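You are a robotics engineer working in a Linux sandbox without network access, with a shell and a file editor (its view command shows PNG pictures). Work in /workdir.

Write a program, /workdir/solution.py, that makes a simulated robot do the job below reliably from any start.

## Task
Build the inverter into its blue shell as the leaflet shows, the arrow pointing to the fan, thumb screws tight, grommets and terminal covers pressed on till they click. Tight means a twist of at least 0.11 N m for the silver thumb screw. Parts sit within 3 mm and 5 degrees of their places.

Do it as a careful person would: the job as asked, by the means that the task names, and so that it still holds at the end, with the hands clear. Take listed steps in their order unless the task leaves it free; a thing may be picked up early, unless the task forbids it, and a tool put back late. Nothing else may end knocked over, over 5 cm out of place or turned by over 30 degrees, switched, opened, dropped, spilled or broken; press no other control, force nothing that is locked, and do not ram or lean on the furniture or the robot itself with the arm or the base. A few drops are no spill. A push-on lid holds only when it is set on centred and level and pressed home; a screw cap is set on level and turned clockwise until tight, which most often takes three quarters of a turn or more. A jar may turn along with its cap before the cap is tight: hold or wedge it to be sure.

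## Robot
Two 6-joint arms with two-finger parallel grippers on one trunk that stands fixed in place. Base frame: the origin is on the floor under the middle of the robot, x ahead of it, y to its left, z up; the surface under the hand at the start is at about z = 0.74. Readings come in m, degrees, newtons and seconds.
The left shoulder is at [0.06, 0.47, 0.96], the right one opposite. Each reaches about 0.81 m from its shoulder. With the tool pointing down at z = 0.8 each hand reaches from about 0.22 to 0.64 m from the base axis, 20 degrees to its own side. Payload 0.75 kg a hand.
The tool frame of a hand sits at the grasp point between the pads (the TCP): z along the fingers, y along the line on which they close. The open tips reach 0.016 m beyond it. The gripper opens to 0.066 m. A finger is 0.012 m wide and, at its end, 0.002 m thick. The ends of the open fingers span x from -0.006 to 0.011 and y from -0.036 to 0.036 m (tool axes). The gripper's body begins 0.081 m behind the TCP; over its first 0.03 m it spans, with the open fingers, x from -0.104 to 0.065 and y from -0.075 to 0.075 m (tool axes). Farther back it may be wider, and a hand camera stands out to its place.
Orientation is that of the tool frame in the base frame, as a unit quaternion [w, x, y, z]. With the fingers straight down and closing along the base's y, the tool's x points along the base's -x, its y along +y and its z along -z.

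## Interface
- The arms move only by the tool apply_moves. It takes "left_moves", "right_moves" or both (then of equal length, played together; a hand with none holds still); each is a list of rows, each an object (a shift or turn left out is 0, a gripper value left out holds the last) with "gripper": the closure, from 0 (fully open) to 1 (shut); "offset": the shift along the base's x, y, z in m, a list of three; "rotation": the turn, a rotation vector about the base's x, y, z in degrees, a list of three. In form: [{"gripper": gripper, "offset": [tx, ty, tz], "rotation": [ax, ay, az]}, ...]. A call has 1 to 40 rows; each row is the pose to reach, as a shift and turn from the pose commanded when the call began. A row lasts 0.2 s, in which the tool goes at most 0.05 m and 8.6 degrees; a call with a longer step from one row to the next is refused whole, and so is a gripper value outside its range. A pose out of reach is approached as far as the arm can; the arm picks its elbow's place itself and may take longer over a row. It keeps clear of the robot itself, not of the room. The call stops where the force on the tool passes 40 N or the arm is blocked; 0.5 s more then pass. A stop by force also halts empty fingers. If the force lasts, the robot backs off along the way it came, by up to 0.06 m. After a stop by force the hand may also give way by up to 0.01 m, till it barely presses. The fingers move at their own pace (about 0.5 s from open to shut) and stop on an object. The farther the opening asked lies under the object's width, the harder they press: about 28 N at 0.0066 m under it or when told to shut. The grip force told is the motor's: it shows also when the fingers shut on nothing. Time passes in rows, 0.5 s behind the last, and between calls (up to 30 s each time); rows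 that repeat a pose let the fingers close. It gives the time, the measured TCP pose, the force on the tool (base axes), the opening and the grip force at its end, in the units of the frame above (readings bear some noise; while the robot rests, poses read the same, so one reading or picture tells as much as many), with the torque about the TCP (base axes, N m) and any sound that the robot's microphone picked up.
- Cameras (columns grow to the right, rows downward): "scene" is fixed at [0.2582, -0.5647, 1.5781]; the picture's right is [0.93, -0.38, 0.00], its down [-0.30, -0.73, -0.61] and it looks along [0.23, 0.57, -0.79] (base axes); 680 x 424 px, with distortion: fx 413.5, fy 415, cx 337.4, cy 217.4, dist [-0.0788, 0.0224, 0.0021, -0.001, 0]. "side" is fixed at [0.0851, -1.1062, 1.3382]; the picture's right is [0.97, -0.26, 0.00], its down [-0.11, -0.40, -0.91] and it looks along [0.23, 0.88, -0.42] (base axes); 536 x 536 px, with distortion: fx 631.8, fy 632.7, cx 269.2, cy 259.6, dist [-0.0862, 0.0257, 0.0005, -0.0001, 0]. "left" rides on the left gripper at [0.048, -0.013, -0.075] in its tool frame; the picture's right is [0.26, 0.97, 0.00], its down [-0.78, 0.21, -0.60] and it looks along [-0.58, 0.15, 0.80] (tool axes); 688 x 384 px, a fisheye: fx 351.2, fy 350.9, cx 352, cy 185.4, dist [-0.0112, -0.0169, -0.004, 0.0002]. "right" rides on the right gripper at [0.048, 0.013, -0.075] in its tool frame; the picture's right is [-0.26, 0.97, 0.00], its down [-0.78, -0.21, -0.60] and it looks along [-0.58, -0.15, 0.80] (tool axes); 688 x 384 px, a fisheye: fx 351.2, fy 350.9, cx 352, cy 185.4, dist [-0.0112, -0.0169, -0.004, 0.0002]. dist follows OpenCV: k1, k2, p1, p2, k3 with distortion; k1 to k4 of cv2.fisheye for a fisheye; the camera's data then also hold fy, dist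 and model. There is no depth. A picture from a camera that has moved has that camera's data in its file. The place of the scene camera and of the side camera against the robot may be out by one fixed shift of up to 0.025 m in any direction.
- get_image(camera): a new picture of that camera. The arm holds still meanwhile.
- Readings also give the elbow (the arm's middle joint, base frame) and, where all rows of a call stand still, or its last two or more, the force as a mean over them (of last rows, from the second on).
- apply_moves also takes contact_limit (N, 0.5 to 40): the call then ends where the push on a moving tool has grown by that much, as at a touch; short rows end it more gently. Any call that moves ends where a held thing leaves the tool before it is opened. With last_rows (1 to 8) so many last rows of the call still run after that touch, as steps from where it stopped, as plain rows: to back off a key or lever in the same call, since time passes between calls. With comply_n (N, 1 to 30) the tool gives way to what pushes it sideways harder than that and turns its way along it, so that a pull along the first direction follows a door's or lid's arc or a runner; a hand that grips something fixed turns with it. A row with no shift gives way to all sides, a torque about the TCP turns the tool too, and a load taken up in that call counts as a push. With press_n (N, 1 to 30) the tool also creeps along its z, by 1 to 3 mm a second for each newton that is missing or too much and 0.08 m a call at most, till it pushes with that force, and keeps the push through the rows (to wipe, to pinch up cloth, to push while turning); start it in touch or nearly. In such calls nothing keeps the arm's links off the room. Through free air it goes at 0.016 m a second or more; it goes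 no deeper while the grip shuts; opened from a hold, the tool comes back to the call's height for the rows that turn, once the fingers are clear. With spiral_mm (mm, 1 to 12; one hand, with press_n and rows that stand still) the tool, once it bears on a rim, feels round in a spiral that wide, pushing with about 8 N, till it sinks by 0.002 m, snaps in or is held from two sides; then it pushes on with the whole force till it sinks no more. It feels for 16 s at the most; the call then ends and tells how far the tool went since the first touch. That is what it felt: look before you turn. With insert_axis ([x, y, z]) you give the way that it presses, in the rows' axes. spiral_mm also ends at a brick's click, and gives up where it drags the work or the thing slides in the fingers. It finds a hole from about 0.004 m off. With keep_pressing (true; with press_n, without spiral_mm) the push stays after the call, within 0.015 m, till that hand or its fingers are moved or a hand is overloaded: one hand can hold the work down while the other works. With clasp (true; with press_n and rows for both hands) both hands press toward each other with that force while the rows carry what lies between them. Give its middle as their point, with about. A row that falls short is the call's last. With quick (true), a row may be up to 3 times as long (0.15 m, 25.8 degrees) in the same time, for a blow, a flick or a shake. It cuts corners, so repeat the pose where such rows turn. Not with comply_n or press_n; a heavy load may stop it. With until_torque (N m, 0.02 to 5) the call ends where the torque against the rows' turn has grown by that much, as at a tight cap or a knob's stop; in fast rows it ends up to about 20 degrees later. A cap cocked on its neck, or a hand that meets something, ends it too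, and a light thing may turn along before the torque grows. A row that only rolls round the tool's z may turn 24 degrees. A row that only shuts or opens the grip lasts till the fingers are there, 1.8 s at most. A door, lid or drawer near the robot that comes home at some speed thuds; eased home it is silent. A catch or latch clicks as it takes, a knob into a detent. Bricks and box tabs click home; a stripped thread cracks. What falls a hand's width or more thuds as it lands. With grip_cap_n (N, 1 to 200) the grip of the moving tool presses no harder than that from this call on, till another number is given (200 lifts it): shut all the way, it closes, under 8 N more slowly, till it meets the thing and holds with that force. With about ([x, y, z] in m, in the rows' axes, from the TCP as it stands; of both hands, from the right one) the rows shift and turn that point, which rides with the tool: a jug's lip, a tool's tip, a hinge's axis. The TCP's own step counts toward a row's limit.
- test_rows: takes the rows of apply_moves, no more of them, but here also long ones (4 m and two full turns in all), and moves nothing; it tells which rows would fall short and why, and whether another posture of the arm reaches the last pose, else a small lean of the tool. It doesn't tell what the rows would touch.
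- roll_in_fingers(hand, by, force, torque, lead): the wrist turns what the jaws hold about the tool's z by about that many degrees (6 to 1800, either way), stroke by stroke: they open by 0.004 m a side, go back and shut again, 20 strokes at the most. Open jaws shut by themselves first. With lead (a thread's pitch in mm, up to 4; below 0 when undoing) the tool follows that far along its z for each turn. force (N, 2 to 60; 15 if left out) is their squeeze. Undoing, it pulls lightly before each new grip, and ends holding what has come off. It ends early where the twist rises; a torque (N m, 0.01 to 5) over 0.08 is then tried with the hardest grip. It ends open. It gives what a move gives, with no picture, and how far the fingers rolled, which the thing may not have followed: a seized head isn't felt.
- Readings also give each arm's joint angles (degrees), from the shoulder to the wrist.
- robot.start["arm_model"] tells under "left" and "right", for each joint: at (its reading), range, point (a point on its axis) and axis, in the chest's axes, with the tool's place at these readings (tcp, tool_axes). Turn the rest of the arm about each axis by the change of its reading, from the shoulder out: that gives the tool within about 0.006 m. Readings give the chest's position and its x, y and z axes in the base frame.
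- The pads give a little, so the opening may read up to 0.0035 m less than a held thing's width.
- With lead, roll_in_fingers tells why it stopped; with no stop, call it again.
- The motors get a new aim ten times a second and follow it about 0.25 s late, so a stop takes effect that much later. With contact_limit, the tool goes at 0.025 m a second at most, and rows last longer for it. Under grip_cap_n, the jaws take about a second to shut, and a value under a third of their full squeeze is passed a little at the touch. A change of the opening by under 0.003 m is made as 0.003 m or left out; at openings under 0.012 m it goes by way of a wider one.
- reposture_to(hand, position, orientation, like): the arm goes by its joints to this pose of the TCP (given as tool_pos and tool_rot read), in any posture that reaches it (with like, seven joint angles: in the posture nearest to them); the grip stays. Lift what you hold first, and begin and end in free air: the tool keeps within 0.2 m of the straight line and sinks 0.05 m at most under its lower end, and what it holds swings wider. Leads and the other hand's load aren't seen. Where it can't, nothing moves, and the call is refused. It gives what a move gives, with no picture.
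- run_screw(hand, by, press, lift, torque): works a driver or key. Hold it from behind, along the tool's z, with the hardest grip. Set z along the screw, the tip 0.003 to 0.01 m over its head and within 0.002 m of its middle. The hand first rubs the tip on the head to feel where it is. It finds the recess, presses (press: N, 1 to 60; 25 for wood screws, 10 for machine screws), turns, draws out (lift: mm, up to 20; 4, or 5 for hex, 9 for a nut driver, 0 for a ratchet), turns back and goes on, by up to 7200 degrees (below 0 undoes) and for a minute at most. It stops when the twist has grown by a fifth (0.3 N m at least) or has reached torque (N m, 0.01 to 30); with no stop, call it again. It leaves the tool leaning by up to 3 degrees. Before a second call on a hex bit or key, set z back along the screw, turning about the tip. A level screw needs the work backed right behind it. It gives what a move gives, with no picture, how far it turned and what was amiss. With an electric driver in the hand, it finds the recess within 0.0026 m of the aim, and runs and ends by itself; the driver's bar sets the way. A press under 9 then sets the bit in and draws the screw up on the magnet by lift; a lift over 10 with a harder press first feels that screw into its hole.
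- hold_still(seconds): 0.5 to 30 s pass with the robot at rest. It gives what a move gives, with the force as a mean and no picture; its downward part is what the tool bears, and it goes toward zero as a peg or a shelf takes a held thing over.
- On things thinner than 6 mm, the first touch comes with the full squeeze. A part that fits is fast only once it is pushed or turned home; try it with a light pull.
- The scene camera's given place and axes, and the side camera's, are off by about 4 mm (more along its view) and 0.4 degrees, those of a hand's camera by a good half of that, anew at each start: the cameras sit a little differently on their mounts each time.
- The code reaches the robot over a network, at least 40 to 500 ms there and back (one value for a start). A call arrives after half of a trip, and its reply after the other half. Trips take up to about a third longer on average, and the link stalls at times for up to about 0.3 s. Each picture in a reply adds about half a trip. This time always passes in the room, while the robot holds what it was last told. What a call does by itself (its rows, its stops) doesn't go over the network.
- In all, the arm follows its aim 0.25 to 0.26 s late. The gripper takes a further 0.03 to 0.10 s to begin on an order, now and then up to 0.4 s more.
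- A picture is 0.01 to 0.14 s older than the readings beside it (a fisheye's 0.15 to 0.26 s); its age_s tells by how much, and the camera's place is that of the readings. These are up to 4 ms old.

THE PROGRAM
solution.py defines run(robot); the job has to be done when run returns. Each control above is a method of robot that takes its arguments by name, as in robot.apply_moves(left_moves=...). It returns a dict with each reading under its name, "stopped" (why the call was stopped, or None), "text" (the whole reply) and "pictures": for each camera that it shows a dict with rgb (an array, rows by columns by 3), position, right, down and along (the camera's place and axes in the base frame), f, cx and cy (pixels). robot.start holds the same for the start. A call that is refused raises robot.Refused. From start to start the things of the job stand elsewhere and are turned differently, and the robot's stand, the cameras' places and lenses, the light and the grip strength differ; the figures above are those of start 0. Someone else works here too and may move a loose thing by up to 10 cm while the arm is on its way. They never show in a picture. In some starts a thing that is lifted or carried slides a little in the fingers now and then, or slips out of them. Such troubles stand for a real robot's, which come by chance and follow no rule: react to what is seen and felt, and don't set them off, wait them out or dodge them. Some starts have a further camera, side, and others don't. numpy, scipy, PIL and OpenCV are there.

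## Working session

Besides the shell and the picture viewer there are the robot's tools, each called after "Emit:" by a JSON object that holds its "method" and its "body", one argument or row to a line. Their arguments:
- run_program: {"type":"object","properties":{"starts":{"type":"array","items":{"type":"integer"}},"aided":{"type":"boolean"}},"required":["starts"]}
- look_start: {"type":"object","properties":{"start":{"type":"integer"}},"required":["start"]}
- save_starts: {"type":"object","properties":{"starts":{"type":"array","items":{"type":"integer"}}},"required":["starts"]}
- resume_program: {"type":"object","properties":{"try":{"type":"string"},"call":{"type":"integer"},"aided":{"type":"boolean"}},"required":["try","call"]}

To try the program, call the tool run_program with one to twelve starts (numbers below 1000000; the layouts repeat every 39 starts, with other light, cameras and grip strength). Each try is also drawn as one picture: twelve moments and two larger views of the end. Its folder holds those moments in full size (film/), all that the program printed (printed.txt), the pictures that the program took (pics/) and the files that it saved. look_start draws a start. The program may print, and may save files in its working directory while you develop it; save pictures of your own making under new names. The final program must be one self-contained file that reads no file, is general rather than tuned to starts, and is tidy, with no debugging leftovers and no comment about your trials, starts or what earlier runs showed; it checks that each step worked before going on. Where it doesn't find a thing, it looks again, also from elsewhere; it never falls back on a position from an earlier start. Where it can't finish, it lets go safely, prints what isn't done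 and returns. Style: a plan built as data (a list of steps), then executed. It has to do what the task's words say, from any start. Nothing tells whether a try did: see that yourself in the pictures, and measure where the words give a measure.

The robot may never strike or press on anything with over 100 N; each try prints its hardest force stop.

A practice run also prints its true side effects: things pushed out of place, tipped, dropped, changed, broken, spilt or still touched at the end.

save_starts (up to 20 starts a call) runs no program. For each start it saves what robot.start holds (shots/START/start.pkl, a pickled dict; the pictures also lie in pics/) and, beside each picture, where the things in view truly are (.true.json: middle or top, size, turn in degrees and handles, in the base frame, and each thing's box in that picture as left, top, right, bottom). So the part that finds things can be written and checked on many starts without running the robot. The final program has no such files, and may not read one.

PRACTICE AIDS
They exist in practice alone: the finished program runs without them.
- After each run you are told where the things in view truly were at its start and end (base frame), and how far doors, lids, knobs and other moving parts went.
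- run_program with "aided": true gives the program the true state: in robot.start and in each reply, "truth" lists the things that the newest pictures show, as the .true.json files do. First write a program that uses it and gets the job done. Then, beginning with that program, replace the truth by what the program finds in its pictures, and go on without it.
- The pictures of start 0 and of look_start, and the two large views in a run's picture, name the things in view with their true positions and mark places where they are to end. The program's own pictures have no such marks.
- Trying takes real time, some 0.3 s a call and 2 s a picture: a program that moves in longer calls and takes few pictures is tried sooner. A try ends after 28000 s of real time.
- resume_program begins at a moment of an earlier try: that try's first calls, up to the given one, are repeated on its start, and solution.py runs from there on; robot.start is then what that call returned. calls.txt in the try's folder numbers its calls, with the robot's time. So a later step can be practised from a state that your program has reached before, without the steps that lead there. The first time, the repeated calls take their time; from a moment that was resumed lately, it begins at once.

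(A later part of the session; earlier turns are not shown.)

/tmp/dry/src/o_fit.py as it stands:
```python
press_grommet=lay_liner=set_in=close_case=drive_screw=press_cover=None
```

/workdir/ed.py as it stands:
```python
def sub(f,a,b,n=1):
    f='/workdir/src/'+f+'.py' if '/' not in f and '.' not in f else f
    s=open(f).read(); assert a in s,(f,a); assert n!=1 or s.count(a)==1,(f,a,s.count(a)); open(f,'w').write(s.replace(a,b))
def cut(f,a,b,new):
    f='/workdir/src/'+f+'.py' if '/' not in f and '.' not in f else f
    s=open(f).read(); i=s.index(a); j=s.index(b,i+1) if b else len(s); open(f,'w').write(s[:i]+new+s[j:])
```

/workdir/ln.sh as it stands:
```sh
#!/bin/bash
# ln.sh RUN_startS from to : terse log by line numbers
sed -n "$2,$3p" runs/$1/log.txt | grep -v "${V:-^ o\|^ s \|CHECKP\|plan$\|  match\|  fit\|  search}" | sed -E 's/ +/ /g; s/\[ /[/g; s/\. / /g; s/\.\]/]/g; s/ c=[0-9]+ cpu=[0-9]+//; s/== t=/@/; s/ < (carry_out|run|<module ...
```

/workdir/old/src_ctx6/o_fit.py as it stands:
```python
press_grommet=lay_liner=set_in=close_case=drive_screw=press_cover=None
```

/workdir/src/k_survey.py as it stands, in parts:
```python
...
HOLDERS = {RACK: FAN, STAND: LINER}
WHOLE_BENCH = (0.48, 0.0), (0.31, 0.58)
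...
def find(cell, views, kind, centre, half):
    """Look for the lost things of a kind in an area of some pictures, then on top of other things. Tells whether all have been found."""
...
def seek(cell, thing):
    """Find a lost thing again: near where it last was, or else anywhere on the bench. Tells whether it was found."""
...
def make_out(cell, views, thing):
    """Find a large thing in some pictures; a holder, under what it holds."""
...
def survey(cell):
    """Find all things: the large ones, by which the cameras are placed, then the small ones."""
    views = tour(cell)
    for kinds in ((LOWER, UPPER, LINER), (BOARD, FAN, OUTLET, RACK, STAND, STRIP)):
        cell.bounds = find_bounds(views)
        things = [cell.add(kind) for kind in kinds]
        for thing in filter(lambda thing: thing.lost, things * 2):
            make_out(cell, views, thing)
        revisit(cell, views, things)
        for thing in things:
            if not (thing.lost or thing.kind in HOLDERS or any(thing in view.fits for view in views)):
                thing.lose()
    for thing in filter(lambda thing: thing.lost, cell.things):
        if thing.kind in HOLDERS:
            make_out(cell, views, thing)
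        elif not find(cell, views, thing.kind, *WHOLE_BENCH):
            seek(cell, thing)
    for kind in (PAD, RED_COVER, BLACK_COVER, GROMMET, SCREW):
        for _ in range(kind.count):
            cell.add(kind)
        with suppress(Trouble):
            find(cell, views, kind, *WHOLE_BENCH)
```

```bash
cd /workdir && cat > /tmp/e8.py <<'EOF'
from ed import *
sub('k_survey','''        if thing.kind in HOLDERS:
            make_out(cell, views, thing)
        elif not find(cell, views, thing.kind, *WHOLE_BENCH):
            seek(cell, thing)
''','''        with suppress(Trouble):
            if thing.kind in HOLDERS:
                make_out(cell, views, thing)
            elif not find(cell, views, thing.kind, *WHOLE_BENCH):
                seek(cell, thing)
''')
EOF
PYTHONPATH=$PYTHONPATH:. python /tmp/e8.py; X="take \|inhand\|shut " W=190 ./ln.sh 040_start21 1160 1262 | grep -v "inspect\|-> \|seek\|sought"; for f in runs/035*/log.txt runs/040*/log.txt; do awk -v d=${f:5:11} '/bring (red|blk) to seat/{c=1; q=substr($0,index($0,"q [")+2)} /^STEP/{c=0} /press (25|60)/{if(c)print substr(d,1,3) substr(d,10), $2, $(NF-3), $NF}' $f; done | awk '{printf "%s:%s %s %s | ", $1,$2,$3,substr($4,1,1)} END{print ""}'
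```

```text
@4135 bring red to seat [371.5 62.2 785.5] q [68.8 51.2 70.2 -48.9 47.6 91.7]
 entered 0.017 [-3.2 -0.3 14.2 0.4 0.1 -0.6] F [0.5 0.7 -1 ] gap 18.0
 sunk True [-3.3 -0.3 14.3 0.5 0.1 -0.6] F [0.5 0.7 -1 ] gap 18.0
 !! 4192.2 stopped in row 3 (right hand)
 TROUBLE ('the right hand was stopped in row 3 (right hand)',) @ play < spy < push < press < push_on
 press 25 11/11:13.2 15/15:5.7 11/13:-12.4 -4/7:-17.1 False
@4204 poke red
 TROUBLE ('the red cover is not where it was',) @ sight < poke < press_home
@4384 bring red to seat [371.3 60.3 785.5] q [68.8 50.5 71.2 -49.1 47.3 91.2]
 entered 0.017 [-2.9 -0.8 13.6 -0.5 -0.2 -1.9] F [-0.1 -0.6 -2.5] gap 17.6
 sunk True [-2.9 -0.9 13.3 -0.9 -0.4 -1.9] F [-0.1 -0.6 -2.5] gap 17.6
 !! 4438.9 right hand out of reach, approached as far as the arm can: row 1 (row 1: the arm would meet the other arm; short by 0.022 m and 2.0 degrees)
 TROUBLE ("the right hand was kept back by the robot's own limits",) @ play < spy < push < press < push_on
 press 25 18/21:11.0 11/13:-10.2 19/19:-25.6 4/6:-73.9 12/16:-79.1 False
 !! 4445.8 left hand out of reach, approached as far as the arm can: row 1 (row 1: the arm would meet the other arm; short by 0.03 m and 2.0 degrees)
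 TROUBLE ("the left hand was kept back by the robot's own limits",) @ play < steer < glide < draw_back < steadied < __exit__ < push_on
 !! REFUSED reposture_to it found no way there; nothing moved
 !! REFUSED reposture_to it found no way there; nothing moved
0350/:25 27/27:9.6 F | 0350/:25 28/28:12.7 F | 0350/:25 22/23:-4.6 T | 0351/:25 18/18:-5.1 F | 0351/:25 32/32:6.9 F | 0351/:25 24/24:-2.6 F | 03512:25 16/18:-2.6 T | 03512:25 24/25:-2.4 T | 0352/:25 24/25:-1.0 T | 0352/:25 19/20:-2.4 T | 0356/:25 23/23:8.3 F | 0356/:25 13/17:10.2 T | 0356/:25 25/30:2.6 T | 0358/:25 19/20:-3.2 T | 0358/:25 20/21:0.5 F | 0358/:25 27/27:11.7 F | 0359/:25 16/18:-0.8 T | 0359/:25 26/28:-0.7 T | 04012:25 23/25:-2.1 T | 04012:25 24/25:-1.1 T | 04014:25 24/24:-2.3 T | 04014:25 27/28:-6.7 T | 04021:25 15/15:5.7 F | 04021:25 19/19:-25.6 F | 04025:25 26/27:5.8 T | 04025:25 9/10:-2.3 F | 04025:25 19/19:2.2 F | 04025:25 23/24:-1.5 T | 0403/:25 17/18:-0.4 T | 0403/:25 21/23:-2.4 F | 0407/:25 26/27:-7.1 T | 0407/:25 25/27:-1.6 T | 
```

```bash
cd /workdir && for f in runs/035*/log.txt runs/040*/log.txt; do awk -v d=${f:5:11} '/bring (red|blk) to seat/{c=1; q=substr($0,index($0,"q [")+2)} /^STEP/{c=0} /^ s n/{s=$2 " " $3} /  entered/{e=s " e" substr($0,index($0,"["),16)} /  sunk/{k=substr($0,index($0,"["),16)} /press 25/{if(c){p="";for(i=3;i<=NF;i++)p=p " " $i; print substr(d,1,3) substr(d,10), q, e, k, p}} /press 60/{if(c)print "      poke", $(NF-3), $NF}' $f; done | sed -E 's/ +/ /g; s/\[ /[/g; s/\/[0-9]+:/:/g; s/left=//; s/False/F/; s/True/T/' | sed -E 's/^([0-9/]+) \[([-0-9]+)\.[0-9]? ([-0-9]+)\.[0-9]? ([-0-9]+)\.[0-9]? ([-0-9]+)[^]]*\]/\1 q\2,\3,\4,\5/' | cut -c1-150
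```

```text
0350/ q10,44,96,65 n=0 0.28 e[-0.1 -0. 14.7 [-0.1 -1.7 13.7 9:13.2 18:12.7 22:10.4 27:9.6 16:9.9 2:10.5 F
0350/ q10,44,95,65 n=3 0.71 e[0. -0.3 16.5 [0.2 -0.5 15.8 9:15.6 18:14.4 25:13.3 28:12.7 16:13.2 1:14.1 F
0350/ q11,50,80,60 n=3 0.82 e[-0.8 1.1 14.3 [0.2 1. 14.2 10:13.8 7:1.2 22:-4.6 14:-4.4 1:-4.1 T
0351/ q20,37,127,111 n=1 0.94 e[1.8 -1.9 15.6 [-1. -0.9 13.1 0:12.4 2:5.1 21:2.7 18:-5.1 23:-5.5 6:-5.2 F
0351/ q22,30,121,86 n=3 1.03 e[-3.7 5.2 12.8 [1.2 -0.9 13.1 11:11.9 24:11.1 31:10.3 32:6.9 22:7.0 3:7.7 F
0351/ q17,34,112,78 n=8 0.78 e[3. -2.2 14.5 [0. 0. 13.6 5:10.3 16:5.5 27:3.2 24:-2.6 17:-3.4 2:-3.3 F
03512 q24,41,91,57 n=3 1.07 e[0.3 -0.4 14.8 [-0.4 0.2 12.9 0:2.0 16:-2.6 12:-2.6 1:-2.8 T
03512 q23,40,96,54 n=0 0.84 e[-1.4 0. 15.6 [1.5 0.4 14.4 2:7.8 12:-0.4 24:-2.4 15:-2.2 1:-1.9 T
0352/ q19,42,88,52 n=4 0.89 e[-1.6 0.3 14.9 [0.9 1.2 13.9 3:6.6 15:0.3 24:-1.0 13:-1.0 1:-0.9 T
0352/ q19,41,92,49 n=8 1.12 e[-0.6 0.8 14.4 [1. 2. 14.4 6:10.9 13:4.1 19:-2.4 15:-2.4 -0:-2.1 T
0356/ q76,50,77,-73 n=3 1.26 e[-3. -0.6 13.8 [2. -0.4 14.1 6:11.5 20:10.3 23:8.3 24:-5.8 1:-5.9 F
0356/ q61,47,67,1 n=1 1.09 e[-1.1 1.2 15.7 [0.6 1.1 14.2 13:10.2 17:2.2 3:1.1 T
0356/ q78,65,43,-51 n=4 0.91 e[-3.6 3.3 15. [1. 1.9 13.8 -6:4.3 25:2.6 8:2.7 1:2.8 T
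0358/ q20,49,75,49 n=2 0.68 e[1.5 0.2 13.2 [1.2 0.3 14.2 2:0.5 19:-3.2 11:-3.1 1:-3.1 T
0358/ q20,40,93,54 n=0 0.87 e[1.2 0.1 14.5 [-1. -0.1 14.4 8:13.6 16:11.8 24:11.3 20:0.5 17:0.0 0:-0.9 F
0358/ q18,48,83,56 n=0 0.42 e[1.1 0.1 14.6 [0.9 2.7 14.2 10:14.0 18:13.7 24:12.2 27:11.7 16:11.8 -0:12.8 F
0359/ q23,44,84,57 n=0 0.59 e[1. -0.9 13.7 [-1.5 0.3 14.1 3:5.6 16:-0.8 12:-0.8 1:-0.5 T
0359/ q23,43,90,54 n=0 0.96 e[0.5 0.1 14.3 [0.4 -0.2 14. 2:5.8 16:0.7 26:-0.7 16:-0.5 2:-0.2 T
04012 q16,37,101,54 n=0 0.86 e[0.9 0.4 14.4 [0.8 0.4 14.4 2:8.1 12:0.0 23:-2.1 13:-2.1 -1:-1.6 T
04012 q16,32,115,60 n=0 0.65 e[-1.2 -0.3 14.5 [-1.2 -0.3 14.5 -0:7.7 10:0.6 24:-1.1 13:-0.9 1:-0.6 T
04014 q21,40,94,53 n=0 0.35 e[1.8 0. 13.4 [1.6 -0.2 13.4 4:7.2 14:-0.5 24:-2.3 13:-1.8 1:-1.1 T
04014 q21,38,98,49 n=3 1.20 e[1.6 1. 14.3 [1.6 2. 13.7 2:5.7 16:3.3 18:-1.3 27:-6.7 20:-6.2 2:-5.6 T
04021 q68,51,70,-48 n=0 0.93 e[-3.2 -0.3 14.2 [-3.3 -0.3 14.3 11:13.2 15:5.7 11:-12.4 -4:-17.1 F
04021 q68,50,71,-49 n=2 1.09 e[-2.9 -0.8 13.6 [-2.9 -0.9 13.3 18:11.0 11:-10.2 19:-25.6 4:-73.9 12:-79.1 F
04025 q66,57,59,-49 n=2 0.65 e[-0.3 3.5 14.9 [0.2 -0.6 13.3 6:11.1 17:7.9 26:5.8 24:5.8 11:6.8 T
04025 q67,56,58,-38 n=0 0.56 e[1.9 -5.6 14.2 [1.8 -5.6 14.2 11:14.0 16:10.5 9:-2.3 5:-32.2 11:-48.4 F
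04025 q68,53,64,-45 n=6 1.28 e[4.1 -8.3 11.7 [4. -8.6 11.4 5:11.2 16:10.7 23:9.3 19:2.2 22:-0.2 13:-0.6 F
04025 q68,54,62,-41 n=0 0.67 e[2.1 -3.2 14.6 [-0.5 0. 13.7 -2:10.9 21:7.2 22:4.1 23:-1.5 36:-1.6 9:-1.8 T
0403/ q20,47,77,48 n=0 0.53 e[-1.1 1.4 14.2 [-1. 1.3 14.4 2:4.1 17:-0.4 10:-0.4 0:-0.2 T
0403/ q19,40,95,58 n=0 0.85 e[-1.4 0.6 14.4 [-1.4 0.5 14.5 4:8.0 13:2.3 21:-2.4 13:-2.3 1:-2.3 F
0407/ q18,44,88,52 n=0 0.80 e[-1.5 0.1 14.2 [-1.4 0.1 14.3 6:10.8 13:5.3 17:-1.9 26:-7.1 18:-7.1 1:-6.7 T
0407/ q20,37,103,56 n=3 0.97 e[-1. -0.6 15.1 [1.3 0. 11. 0:4.8 12:-0.3 25:-1.6 16:-1.3 0:-1.2 T
```

```bash
cd /workdir && ls && wc -l src/*.py && cat src/o_fit.py
```

```text
__pycache__
build.py
ck.py
dbg.py
dev.py
dr.sh
dry.py
ed.py
edg.py
exp
lay.py
lg.sh
ln.sh
m.py
mk.sh
mock.py
mont.py
old
pics
prof.py
r1.py
r2.py
r3.py
r4.py
r5.py
r6.py
rs.py
runs
sc.sh
sc1.py
sc2.py
sc3.py
sc4.py
sc5.py
see.py
shots
solution.py
src
st.py
start0
t1.py
t2.py
t3.py
t4.py
t5.py
t6.py
t7.py
t8.py
t9.py
tab.py
tb.sh
tr.py
truthpose.py
v
why.py
zoom.py
   129 src/a_geom.py
   127 src/b_model.py
   129 src/c_view.py
   141 src/d_fit.py
   266 src/e_parts.py
    58 src/f_arm.py
   167 src/g_world.py
   266 src/h_arm.py
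   203 src/i_cell.py
   157 src/j_find.py
   153 src/k_survey.py
   221 src/l_ways.py
   175 src/m_stance.py
   391 src/n_skill.py
   293 src/o_fit.py
    55 src/p_plan.py
    80 src/q_run.py
  3011 total


# ---------------------------------------------------------------- building parts in

LINER_LEAN = shift(y=-0.034) @ turn(X, 6) @ shift(y=0.034)  # leaves room for a finger between the liner and the wall
GRIP_PUSH, POKE_PUSH = 25, 60  # N, as asked for; a part slips in the fingers beyond the first
LID_HOLE = Face(2.6, 0, hole=True)
HEAD = shift(z=0.01) @ turn(X, 180)
STROKE, LAST_STROKE = 280, 100  # degrees
FIRM, TIGHT = 0.05, 0.125  # N m: the rise of the twist that ends a stroke, and what a screw must bear
PITCH = 0.5 * MM


def set_in(berth):
    berth.insert()
    berth.let_go()


def slide_in(berth):
    """There is little room for the fingers to open beside the board."""
    berth.insert()
    berth.let_go(berth.leg.grasp.width + 8)


def check_fit(berth):
    """A part that does not sit right counts as loose again."""
    berth.confirm()
    if not berth.home:
        berth.thing.seat = None
        raise Trouble("the %s does not sit right" % berth.thing.name)


def lay_liner(berth):
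    berth.lean = LINER_LEAN
    berth.approach()
    berth.enter(berth.entry.heights[0])
    berth.arm.glide(berth.goal(0), pace=0.003, free=False)
    berth.rub(1, 2)
    berth.let_go(5)


def check_liner(berth):
    berth.cell.look_at(berth.thing.middle, 0.2, berth.thing)
    berth.confirm()
    berth.thing.watched = False


def lid_offsets(cell):
    """How far the upper shell's holes lie off their posts at two opposite corners, in the case's axes."""
    case, offsets = cell.one(LOWER), []
    for a in (1, -1):
        for b in (a, -a, a):
            post = shift(a * 0.101, b * 0.0375, 0.0609)
            with suppress(Blind):
                view = cell.look_at((case.pose @ post)[:3, 3], 0.14, cell.one(UPPER))
                fit = fit_shape(view, LID_HOLE, case.pose @ post, doubt([2, 2, 0.01], 0.01), (10, 6, 4, 2, 2))
                if fit.cover > 0.7:
                    offsets.append(-find_bore(view, fit.T, (case.pose @ post)[:3, 3]))
                    break
        else:
            raise Trouble("the upper shell's holes are not to be seen")
    return np.array(offsets)


def true_lid(berth):
    """Shift the upper shell until its holes are over the posts. From here on, both shells are measured as one."""
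    cell, lid, case = berth.cell, berth.thing, berth.cell.one(LOWER)
    check_fit(berth)
    for allowed in (0.7, 0.8, 1.0, 1.2, 1.6):
        offsets = lid_offsets(cell)
        off = np.r_[offsets.mean(axis=0), 0, 0, (offsets[0] - offsets[1])[1] / 0.202]
        lid.put(case, untwist(off) @ berth.place, doubt([0.3, 0.3, 0.2], [0.3, 0.1, 0.15]))
        if np.linalg.norm(offsets, axis=1).max() < allowed * MM:
            break
        arm, grasp = berth.arm, berth.leg.grasp
        close_in(cell, berth.leg._replace(pick=lid.pose))
        try:
            lid.T = untwist(off) @ berth.place
            arm.settle(case.pose @ shift(z=0.001) @ berth.place, grasped(berth.leg), (0.3, 0.3, 1.0, 1.5, 0.4, 0.2), tries=12)
            arm.relax()
        finally:
            arm.grip(grasp.opening)
            arm.draw_back(0.035)
            lid.put(case, berth.place, lid.play())
    else:
        lid.seat = None
        raise Trouble("the upper shell's holes are off the posts")
    lid.put(case, lid.T, doubt(0, 0))
    case.shape = joined([case, lid])
    for thing in cell.riders(cell.one(BOARD)) + [lid]:
        thing.watched = False


# ---- push fits

def steadying(berth, T, gap):
    """The cost of each grasp by which the other hand may hold the case by its fins. A push from above needs none."""
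    cell, case = berth.cell, berth.cell.one(LOWER)
    if berth.axis[2] > 0.9:
        return np.zeros(1)
    scenery = cell.scenery() + [(shape, T) for shape, _ in hand(gap)]
    costs = reach_costs(cell, FIN_GRASPS, case.pose)[cell.arms.index(berth.arm.partner)]
    return np.array([cost + crowding(grasp, case.pose, scenery) if cost < NEVER else np.inf for grasp, cost in zip(FIN_GRASPS, costs)])


@contextmanager
def steadied(berth, T, gap):
    """Have the other hand hold the case if a push from the tool pose T would slide it. Yields how to brace it."""
    cell, helper, case, costs = berth.cell, berth.arm.partner, berth.cell.one(LOWER), steadying(berth, T, gap)
    if berth.axis[2] > 0.9:
        yield lambda force: None
        return
    if np.isinf(costs.min()):
        raise Trouble("the %s hand cannot hold the case" % helper.side)
    grasp = FIN_GRASPS[costs.argmin()]
    close_in(cell, Leg(case, helper, grasp, case.pose, None, None))
    try:
        hold = helper.lead(helper.q, 0)
        yield lambda force: helper.play([hold + helper.yielding(0.8 * force * berth.axis - min(force, 10) * Z, PINCH)] * 2)
    finally:
        helper.relax()
        helper.grip(grasp.opening)
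        helper.draw_back(0.04)


def press(berth, home, point, most, brace, highest=np.inf):
    """Push a point of the tool towards where it is in the pose `home`, harder and harder, until the part clicks.

    Tells whether it got below the height `highest`; if a light push does not do that, no harder one is tried.
    """
    arm, axis = berth.arm, berth.axis

    def height():
        return axis @ (apply(arm.tool.pose, point) - apply(home, point))

    def push(force, rows):
        aim = arm.lead(arm.reach(pose(height() * axis) @ home), 0) + arm.yielding(-force * axis, point)
        arm.play(aim + arm.tremor(pose(point), 0.5 * MM, rows))

    with suppress(Stopped):
        for force in (8, *range(15, most + 1, 5)):
            brace(force)
            push(force, 4)
            entered = height() < highest
            if arm.clicked or arm.partner.clicked or (force > 8 and not entered) or norm(arm.force) > 35:
                break
        for share in (0.5, 0):
            push(share * force, 0)
            brace(share * force)
    berth.clicked = arm.clicked or arm.partner.clicked
    return berth.clicked or height() < highest


def push_on(berth):
    """Line a part up, and push it on as far as the grip can."""
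    mouth = berth.entry.heights[0]
    berth.approach()
    if berth.axis[2] > 0.9:
        berth.touch_down()
    berth.arm.clicked = berth.arm.partner.clicked = False
    with steadied(berth, berth.goal(0), berth.opening) as brace:
        for _ in range(2):
            berth.work_in(mouth - 0.0034)
            if press(berth, berth.goal(0), berth.lead[:3, 3], GRIP_PUSH, brace, mouth - MM):
                berth.release()
                break
            berth.back_out()
        else:
            raise Trouble("the %s does not go in" % berth.thing.name)
    berth.arm.draw_back(0.035)


def poke(berth):
    """Press on a part's end with the shut fingertips."""
    cell, thing = berth.cell, berth.thing
    places, ways = thing.kind.alike(berth.place), thing.kind.pokes
    costs = reach_costs(cell, ways, berth.host.pose @ places)
    costs[:, 1 - cell.arms.index(berth.arm)] += 1 if berth.axis[2] > 0.9 else np.inf
    vetted = set()
    while (best := np.unravel_index(costs.argmin(), costs.shape)) not in vetted:
        vetted.add(best)
        at, way = berth.host.pose @ places[best[0]], ways[best[2]]
        costs[best] += crowding(way, at, cell.scenery([thing]), 0.02 * berth.axis)
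        costs[best] += steadying(berth, at @ way.T, 0).min() / 2 if np.isfinite(costs[best]) else 0
    k, side, way = best
    arm, home = cell.arms[side], places[k] @ ways[way].T
    spot = inv(ways[way].T) @ shift(z=thing.kind.shape.high[2])

    def goal(short):
        return pose((berth.off[2] + short) * berth.axis) @ berth.host.pose @ home

    berth.arm, arm.busy = arm, True
    cell.travel(arm, goal(0.012) @ shift(z=-0.02), 0)
    with steadied(berth, goal(0), 0) as brace:
        sight(cell, arm, thing)
        arm.glide(goal(0.006), pace=0.012)
        cell.observe(arm, thing)
        arm.settle(goal(0) @ spot, spot, (1, 1, 1.2, 3, 3, 9), SHORT, tries=5)
        arm.advance(spot, SHORT + MM)
        press(berth, berth.host.pose @ home, spot[:3, 3], POKE_PUSH, brace)
        arm.glide(pose(0.015 * berth.axis) @ arm.tool.pose, pace=0.006, free=False)
    thing.loosen(doubt([0, 0, 4], 0))
    arm.spoilt += [] if berth.clicked else [goal(0)]
    arm.unload()
    arm.draw_back(0.03)
    arm.grip(30)


def press_home(berth):
    """A part is home once it has clicked, or if three of the hardest pushes have left it in its place."""
    for _ in range(3):
        if not berth.clicked:
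            poke(berth)
    if berth.clicked:
        berth.thing.put(berth.host, berth.place, doubt(0.3, [1, 1, 0]))
    berth.confirm()
    if not (berth.clicked or berth.home):
        raise Trouble("the %s has not clicked" % berth.thing.name)


# ---- screws

def wind(arm, angle):
    """Turn what the fingers hold clockwise, pressing down lightly. Tells whether it grew firm on the way."""
    start = arm.lead(arm.q, 0) + arm.yielding(-2 * Z, PINCH)
    arm.play([start])
    with suppress(Stopped):
        arm.play([start + arm.clockwise * angle] * 3, until_torque=FIRM)
    arm.relax()
    return not arm.aim_known


def bears_twist(arm):
    """Have the wrist try what the fingers hold with the full twist. Tells whether it stood that."""
    arm.read(arm.robot.roll_in_fingers(hand=arm.side, by=120, force=30, torque=TIGHT, lead=PITCH / MM))
    arm.lose_aim()
    return "rose to the torque" in arm.reply["text"]


def take_head(berth, angle):
    """Wind the open hand back for a stroke, centre it on the screw and shut it. Returns how far it may turn."""
    arm = berth.arm
    arm.regain_aim()
    arm.play([np.r_[arm.aim[:5], -arm.chain.sense * angle / 2]] * 2)
    berth.cell.observe(arm)
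    arm.settle(twirl(berth, arm.tool.pose) @ HEAD, HEAD, (0.7, 0.8, 0.8, 1.2, 1.2, 10), tries=6)
    arm.grip(0)
    if not holds(arm, TWIRL):
        raise Trouble("the fingers did not shut on the thumb screw")
    return angle / 2 - arm.chain.sense * arm.q[5]


def twirl(berth, like):
    """The tool's pose on the head of a screw in its post, turned about the vertical like another pose."""
    return pose(berth.thing.pose[:3, 3]) @ turn(Z, heading(like[:3, 0])) @ TWIRL.T


def stand_screw(berth):
    """Put a screw into its post, down to the thread."""
    berth.approach()
    berth.touch_down()
    berth.work_in(0.004)
    berth.let_go()


def tighten(berth):
    """Turn a screw, stroke by stroke, until it feels firm and then bears the full twist."""
    cell, screw, firm = berth.cell, berth.thing, False
    poses = spins(pose(screw.pose[:3, 3]), 6) @ TWIRL.T @ shift(z=-0.035)
    costs = np.array([np.minimum(effort(arm, poses), NEVER) + np.isnan(arm.joints_for_all(poses)[:, 0]) for arm in cell.arms])
    side, k = np.unravel_index(costs.argmin(), costs.shape)
    arm = berth.arm = cell.arms[side]
    over = arm.reach(poses[k])
    cell.travel(arm, arm.pose_at(np.r_[over[:5], -arm.chain.sense * STROKE / 2]), TWIRL.opening)
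    for short in (0.014, 0.002):
        view = cell.observe(arm, screw)
        if screw not in view.fits and berth.find_hole(view) is not None:
            screw.lose()
            raise Trouble("the thumb screw is not in its hole")
        arm.glide(twirl(berth, arm.tool.pose) @ shift(z=-short), pace=0.006)
    try:
        for _ in range(18):
            angle = take_head(berth, LAST_STROKE if firm else STROKE)
            if firm and bears_twist(arm):
                return
            firm = not firm and wind(arm, angle)
            arm.grip(TWIRL.opening)
            screw.T = screw.T @ shift(z=-np.clip(berth.off[2], 0, PITCH * angle / 360))
            screw.loosen(doubt([0.25, 0.25, 0.15], 0))
    finally:
        arm.grip(TWIRL.opening)
        arm.draw_back(0.035)
    raise Trouble("the thumb screw does not get tight")
```

```bash
cd /workdir && cat src/n_skill.py
```

```text
# ---------------------------------------------------------------- picking up and putting down

TIPS = pose(PINCH) @ turn(X, 180)
SHORT = 0.0025  # how far above an entry a part is lined up


def sight(cell, arm, thing):
    """Observe a thing that ought to be in view, and give it up for lost if it is not."""
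    view = cell.observe(arm, thing)
    glinting = thing.kind is SCREW and thing.rest and thing.rest.lying and Chart(thing.pose[:3, 3], 0.005, MM).share([view], "silver").mean() > 0.5
    if not (glinting or set(cell.riders(thing)) & set(view.fits)):
        thing.lose()
        raise Trouble("the %s is not where it was" % thing.name)


def close_in(cell, leg):
    """Bring the open fingers round a thing and shut them."""
    arm, thing, grasp = leg.arm, leg.thing, leg.grasp
    thing.respin(inv(thing.pose) @ leg.pick if thing.kind.sides > 1 else np.eye(4))

    def goal(short):
        return thing.pose @ grasp.T @ shift(z=-short)

    planned = goal(0)
    cell.attempt = arm, planned
    cell.travel(arm, goal(0.04), grasp.opening)
    for short, pace in ((0.015, 0.025), (0, 0.006)):
        sight(cell, arm, thing)
        if max(np.divide(gap_between(planned, goal(0)), (0.012, 14))) > 1:
            raise Trouble("the %s lies otherwise than it seemed" % thing.name)
        arm.glide(goal(short), pace=pace, free=short > 0)
    near = arm.settle(goal(0) @ TIPS, TIPS, (1.0, 1.0, 0.6 if grasp.width < 2 or thing.kind is PAD else 0.8, 1.5, 1.5, 1.5), tries=8) < 7
    if near:
        arm.grip(0)
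    if not (near and holds(arm, grasp)):
        arm.grip(grasp.opening)
        arm.draw_back(0.04)
        thing.loosen(thing.play())
        raise Trouble("the fingers did not shut on the %s as they should" % thing.name)


def holds(arm, grasp):
    return min(grasp.width - 2, 0.85 * grasp.width - 1) < arm.gap < grasp.width + 1.2 if grasp.width else arm.gap > 2


def grasped(leg):
    """A part's pose in the tool frame once the fingers have shut on it and drawn it between them."""
    pinch = leg.grasp.T @ pose(PINCH)
    slid = twist(inv(leg.thing.pose @ pinch) @ leg.arm.tool.pose @ pose(PINCH)) * (1, 0, 1, 0, 1, 0)
    return pose(PINCH) @ inv(untwist(slid)) @ inv(pinch)


def pick(cell, leg):
    """Take hold of a thing and lift it."""
    close_in(cell, leg)
    arm, thing, held = leg.arm, leg.thing, grasped(leg)
    spread = doubt([2, 0.4, 2], [1, 1.2, 1]) if thing.kind is SCREW else doubt([1.2, 0.4, 1.2], [1.5, 3, 1.5])
    thing.put(arm.tool, held, carried(inv(held) @ pose(PINCH), spread))
    arm.load, arm.leg, arm.busy, thing.haunts = thing, leg, True, [thing.middle]
    arm.glide(pose(thing.kind.rise * Z if thing.rest else 0.03 * thing.pose[:3, 2]) @ arm.tool.pose, pace=0.012, free=False)
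    if thing.kind.small:
        arm.draw_back(0.02)
    check_load(cell, arm)


def check_load(cell, arm, *doubted, alone=False):
    """Observe, and make sure that the hand still holds its part. The liner is too thin to show in the fingers' gap."""
    thing = arm.load
    view = cell.observe(arm, *doubted, only=[thing] * alone)
    gone = thing.kind is LINER and thing not in view.fits and np.percentile(Chart(thing.middle, 0.025, MM).share([view], "pale"), 80) < 0.4
    if gone or not holds(arm, arm.leg.grasp):
        arm.drop()
        raise Trouble("the %s has left the fingers" % thing.name)
    return view


class Berth:
    """A held part and the place that it is going to. The z of `upright`, in the part's frame, is the way out of that place."""

    def __init__(self, cell, leg):
        self.cell, self.arm, self.thing, self.site, self.lean = cell, leg.arm, leg.thing, leg.site, np.eye(4)
        self.host, self.entry, self.place, self.opening = leg.site.host, leg.site.entry, leg.place, leg.grasp.opening
        self.leg, self.clicked = leg, False
        self.upright = pose(R=(self.host.pose @ self.place)[:3, :3].T) if leg.site.rest and leg.site.rest.lying else np.eye(4)

    @property
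    def lead(self):
        return self.thing.T @ self.upright @ self.entry.lead

    @property
    def target(self):
        return self.host.pose @ self.place @ self.upright

    @property
    def axis(self):
        return self.target[:3, 2]

    @property
    def off(self):
        """The part's twist from its place."""
        return twist(inv(self.target @ self.lean) @ self.thing.pose @ self.upright)

    def goal(self, height):
        """The tool's pose with the part that far out of its place."""
        return self.target @ shift(z=height) @ self.lean @ inv(self.thing.T @ self.upright)

    def look(self):
        """Measure the load, and what is round it unless that would upset the aim at a hole."""
        return check_load(self.cell, self.arm, self.cell.one(LOWER), alone=self.entry.hole is not None)

    def approach(self):
        self.cell.attempt = self.arm, self.goal(0)
        self.cell.travel(self.arm, self.goal(self.entry.heights[0] + self.entry.hover))
        case = self.cell.one(LOWER)
        miss = check_load(self.cell, self.arm, case).missed.get(case)
        if self.site.seat is not None and miss and miss.seen > 100 and miss.cover < 0.22:
            raise Trouble("the case is not where it was")

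    def find_hole(self, view):
        """The pose of the mouth of the entry's hole, if that shows in a picture."""
        fit = fit_shape(view, self.entry.hole, self.host.pose @ self.place, doubt([2, 2, 0.01], 0.01), (10, 6, 4, 2, 2))
        return fit.T @ pose(self.entry.hole.middle) if fit.cover > 0.7 else None

    def touch_down(self):
        """Stand the part's tip beside the entry's hole, which tells how far it stands out of the fingers."""
        arm, belief, hole = self.arm, self.cell.belief, self.entry.hole
        top = (hole.middle - self.entry.lead[:3, 3])[2] if hole else self.entry.heights[0]
        self.lean = pose(0.006 * self.place[0, :3])
        arm.glide(self.goal(top + 0.005), pace=0.012)
        for height in top + np.arange(1, -10, -2) * MM:
            arm.glide(self.goal(height), pace=0.003, free=False)
            if self.off[2] > height + 0.003:
                slope = self.thing.slope(self.host)[2:3]
                belief.learn(slope, slope @ belief.P @ slope.T + (0.2 * MM) ** 2, [top - self.off[2]], 0)
                arm.glide(self.goal(top + 0.008), pace=0.004, free=False)
                return
        raise Trouble("the %s meets nothing where it should" % self.thing.name)

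    def aim(self):
        """Look at the entry's hole from where the hand does not hide it, and move the place to where it shows."""
        arm, thing = self.arm, self.thing
        over = self.goal(self.entry.heights[0] + 0.014)
        round_it = apply(self.host.pose @ self.place, self.entry.hole.rim * (2, 2, 1))

        def shows(T):
            camera = inv(T @ arm.camera.T)
            return in_sight(last, apply(camera, round_it), [(last.fingers, camera @ T), (thing.shape, camera @ T @ thing.T)]).all()

        last, steps = arm.view, sorted(itertools.product(np.arange(-24, 25, 4) * MM, repeat=2), key=norm)
        arm.glide(next(filter(shows, (pose((*step, 0)) @ over for step in steps)), over), pace=0.012)
        view = check_load(self.cell, arm, self.cell.one(LOWER))
        if thing not in view.fits or angle_between((arm.leg.grasp.T @ thing.T)[:3, 2], Z) > 8:
            raise Trouble("the %s has turned in the fingers" % thing.name)
        mouth = self.find_hole(view)
        if mouth is None:
            raise Trouble("the hole for the %s is not to be seen" % thing.name)
        if self.site.seat is not None:
            bore = find_bore(view, mouth, (self.host.pose @ self.site.seat)[:3, 3])
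            mouth = mouth @ pose(bore * min(1.0, 0.5 + 0.3 * MM / (norm(bore) + 1e-6)))
        self.place = inv(self.host.pose) @ mouth @ pose(-self.entry.hole.middle)

    def enter(self, height):
        """Line the part up over a height at which it may catch, and take it a little way past."""
        arm = self.arm
        arm.glide(self.goal(height + 0.006), pace=0.012, free=height == self.entry.heights[0])
        if self.off[2] > height + 0.016:
            self.back_out()
            raise Trouble("something is in the way of the %s" % self.thing.name)
        for _ in range(1 + (self.site.entry is not FLAT_ENTRY)):
            self.look()
            arm.settle(self.goal(height) @ self.lead, self.lead, self.entry.slack, SHORT)
        arm.advance(self.lead, min(SHORT + 0.003, self.off[2] + 0.001))

    def rub(self, force, reach):
        self.arm.rub(self.goal(self.off[2] - 0.0015), self.lead, force, reach * MM)

    def sink(self, depth):
        """Ease the part down to a height, rubbing it free where it catches. Tells whether it got there."""
        rubs, stride = 0, 0.003
        for _ in range(15):
            height = max(depth, self.off[2] - stride)
            if self.off[2] > max(depth, 0) + 0.001:
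                self.arm.glide(self.goal(height), pace=0.003, free=False)
            if height > depth and self.off[2] < height + stride / 2:
                stride = 0.008
                continue
            if height == depth or rubs % 2:
                self.look()
            if self.off[2] < max(depth, 0) + (0.0012 + 0.0004 * min(rubs, 3) if self.entry.rubs else 0.0035):
                return True
            if rubs == len(self.entry.rubs):
                break
            self.rub(*self.entry.rubs[rubs])
            rubs, stride = rubs + 1, 0.004
        return False

    def back_out(self):
        self.arm.glide(self.goal(self.entry.heights[0] + 0.012), pace=0.006, free=False)

    def work_in(self, depth):
        """Take the part past each height at which it may catch, and down to a depth.

        The tip of a small part is hidden from the camera, so it is also tried to either side along the fingers' faces.
        """
        heights = self.entry.heights
        for aside in (0, 1.1, -1.1, 0, 2.2, -2.2) if self.thing.kind.small else (0, 0, 0):
            self.lean = shift(y=aside * MM)
            if self.entry.hole:
                self.aim()
            for height, stop in zip(heights, [h + 0.006 for h in heights[1:]] + [depth]):
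                self.enter(height)
                if not self.sink(stop):
                    break
            else:
                return
            self.back_out()
        raise Trouble("the %s does not go in" % self.thing.name)

    def insert(self, depth=-0.001):
        self.approach()
        self.work_in(depth)

    def release(self, opening=None):
        """Open the fingers, and take the part to stay where it is, or to drop flat if it leans."""
        arm, thing, rest = self.arm, self.thing, self.site.rest
        arm.relax()
        arm.grip(opening or self.opening)
        arm.unload()
        if rest:
            thing.lie(self.host.pose @ self.place, rest, *((3, 5) if self.host is self.cell.bench else (1, 1)))
        else:
            off = self.off * ((0, 0, self.off[2] > 0, 0, 0, 0) if thing.kind.small else (0.5, 0.5, 0, 0, 0, 0.5))
            thing.put(self.host, self.place @ untwist(off * (self.lean[2, 2] == 1)), 0)
            thing.loosen(thing.play())
        thing.rest, thing.seat, self.lean = rest, self.site.seat, np.eye(4)
        self.cell.one(LOWER).loosen(self.cell.one(LOWER).leeway([0.7, 0.7, 0], [0, 0, 0.4]))

    def let_go(self, opening=None):
        self.release(opening)
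        self.arm.draw_back(0.035)

    def seen(self):
        """Whether the part shows about where it was let go, from here or else from other sides."""
        cell, thing = self.cell, self.thing
        view = cell.observe(self.arm, thing)
        for astray in (0, 1):
            if thing not in view.fits:
                thing.loosen(astray * thing.leeway([3, 3, 5], 5))
                view = cell.look_at(thing.middle, 0.14 + 0.8 * thing.shape.radius, thing, unlike=view)
        return thing in view.fits

    def confirm(self):
        if not self.seen():
            self.thing.lose()
            raise Trouble("the %s is not to be seen in its place" % self.thing.name)

    @property
    def home(self):
        """Whether the part is believed to sit in its place."""
        if self.thing.kind.small:
            return abs(self.off[2]) < (0.003 if self.thing.kind is SCREW else 0.0013)
        return norm(self.off[:3] * (1, 1, 0.8)) < 0.0028 and np.degrees(norm(self.off[3:])) < 4.5


def anchored(leg):
    """The leg with its place told in the frame of the site's host, so that it follows what is learnt of the host."""
    return leg._replace(place=inv(leg.site.host.pose) @ leg.place)


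def put_down(cell, leg):
    """Leave a held part at a site where it rests. One that may roll is looked for anew."""
    berth = Berth(cell, leg)
    berth.insert()
    berth.let_go()
    if leg.site.rest.lying or not berth.seen():
        leg.thing.lose()
        if not seek(cell, leg.thing):
            raise Trouble("the %s is nowhere to be seen" % leg.thing.name)


def shift_part(cell, leg):
    leg = anchored(leg)
    pick(cell, leg)
    put_down(cell, leg)


def fetch(cell, step):
    """Get a part for a step into the hand that can build it in, by way of other sites if need be. Returns the last leg."""
    parts, host, case = loose(cell, step.kind), cell.one(step.host), cell.one(LOWER)
    for _ in range(8):
        sites = resting_sites(cell, parts)
        goals = [Site(host.pose @ (seat if host is case else inv(host.seat) @ seat), np.inf, host, step.entry, None, seat)
                 for seat in free_seats(cell, step)]
        prices = np.r_[np.full(len(sites), np.inf), finishing(cell, step, np.array([goal.T for goal in goals]))]
        _, legs = Relay(cell, parts, sites + goals, step.slants).way(prices)
        if not legs:
            if not (step.kind.small and any(set_aside(cell, part, case.pose[None], True) for part in parts)):
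                break
        elif len(legs) == 1:
            leg = anchored(legs[0])
            pick(cell, leg)
            return leg
        elif blocking := [t for t in strewn(cell) if step.kind is UPPER and under(t.middle[None], legs[0].place[None], 0.025).any()]:
            if not set_aside(cell, blocking[0], np.array([case.pose, legs[0].place])):
                break
        else:
            shift_part(cell, legs[0])
            parts = [legs[0].thing]
    raise NoWay("there is no way to bring the %s" % step.kind.name)


def rough_grasps(cell, thing):
    """The best few rough grasps on a thing that lies on its side where no proper grasp can be had."""
    if not (thing.rest and thing.rest.lying) or np.isfinite(Relay(cell, [thing], []).holds(vetted=True)).any():
        return []
    costs = Relay(cell, [thing], [], grasps=thing.kind.rough_grasps).holds(vetted=True).min(axis=0)
    return [thing.kind.rough_grasps[k] for k in np.argsort(costs)[:8] if np.isfinite(costs[k])]


def set_aside(cell, thing, sweep, roughly=False):
    """Take a small part out of the way of the case, best to where both hands reach it. Tells whether there was a way."""
    sites = [site for site in resting_sites(cell, [thing]) if not roughly or site.rest.lying]
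    grasps = rough_grasps(cell, thing) if roughly else thing.kind.grasps
    if not (sites and grasps):
        return False
    points, proper = np.array([site.T[:3, 3] for site in sites]), Relay(cell, [thing], sites)
    reach = np.minimum(np.minimum.reduceat(proper.cost.min(axis=2), proper.first)[1:], 3).sum(axis=1) / 2
    prices = proper.fees[1:] + np.where([site.host is cell.bench for site in sites], 3 + reach + under(points, sweep, 0.07).any(axis=0), 0)
    prices[in_the_way(cell, points, sweep).any(axis=0)] = np.inf
    _, legs = (Relay(cell, [thing], sites, grasps=grasps) if roughly else proper).way(prices)
    if legs:
        shift_part(cell, legs[0])
    return bool(legs) or not roughly and set_aside(cell, thing, sweep, True)


def locate_case(cell):
    """Look at the whole case. Its edges alone do not tell if it has shifted far along itself."""
    case = cell.one(LOWER)
    view, riders = cell.look_at(case.middle, 0.25, case), cell.riders(case)
    rests = [case.rest._replace(T=turn(Z, heading(case.pose[:3, 0]) + angle), turns=1) for angle in range(-24, 25, 6)]
    if found := match([view], joined(riders), rests, case.middle, cell.scenery(riders)[:-1]):
        old, new = (fit_shape(view, case.shape, T, doubt([6, 6, 0.3], [0.15, 0.15, 5]), (20, 14, 10, 6, 4, 2, 2)) for T in (case.pose, found.T))
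        if new.cover > old.cover and max(np.divide(gap_between(new.T, case.pose), (0.006, 5))) > 1:
            case.lie(levelled(new.T), case.rest, 3, 3)
            cell.measure_in(view, riders, [case])
    if not set(riders) & set(view.fits):
        case.lose()
        raise Trouble("the case is not where it was")


def slide(cell, move):
    """Drag the case along the bench."""
    arm, case = move.leg.arm, move.leg.thing
    close_in(cell, move.leg)
    try:
        for stop in [*move.sweep[3:-2:3], move.leg.place, move.leg.place]:
            if max(np.divide(gap_between(case.pose, stop), (0.005, 4))) > 1:
                hold = inv(case.pose) @ arm.tool.pose
                pull = arm.yielding(3.5 * unit((stop @ hold - arm.tool.pose)[:3, 3]), PINCH)
                arm.play([aim + pull for aim in arm.aims_for(arm.line(stop @ hold, 0.012))[:-1]])
                arm.relax()
                case.lie(levelled(arm.tool.pose @ inv(hold)), case.rest, 3, 3)
                cell.observe(arm, case)
    finally:
        arm.grip(move.leg.grasp.opening)
        case.loosen(case.leeway([1.5, 1.5, 0], [0, 0, 1]))
        arm.draw_back(0.05)
    locate_case(cell)


def stand_case(cell, stances, steps):
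    """Move the case, as far as that helps, to where the hands reach what comes next. Small parts are kept clear of it."""
    case, stuck, trifles = cell.one(LOWER), [], 0
    for _ in range(20):
        move = stances.move(steps, stuck)
        trifles += bool(move and strides(case.pose, move.leg.place) < 0.15)
        if trifles > 2 and move and strides(case.pose, move.leg.place) < 0.15:
            move = None
        sweep = move.sweep if move else case.pose[None]
        later = [t for t in strewn(cell) if move or t.kind is not steps[0].kind]
        blocking = [t for t in later if t not in stuck and in_the_way(cell, t.middle[None], sweep).any()]
        if blocking:
            stuck += [] if set_aside(cell, blocking[0], sweep) else blocking[:1]
        elif move is None:
            return
        elif move.leg.site.entry:
            shift_part(cell, move.leg)
        else:
            slide(cell, move)
```

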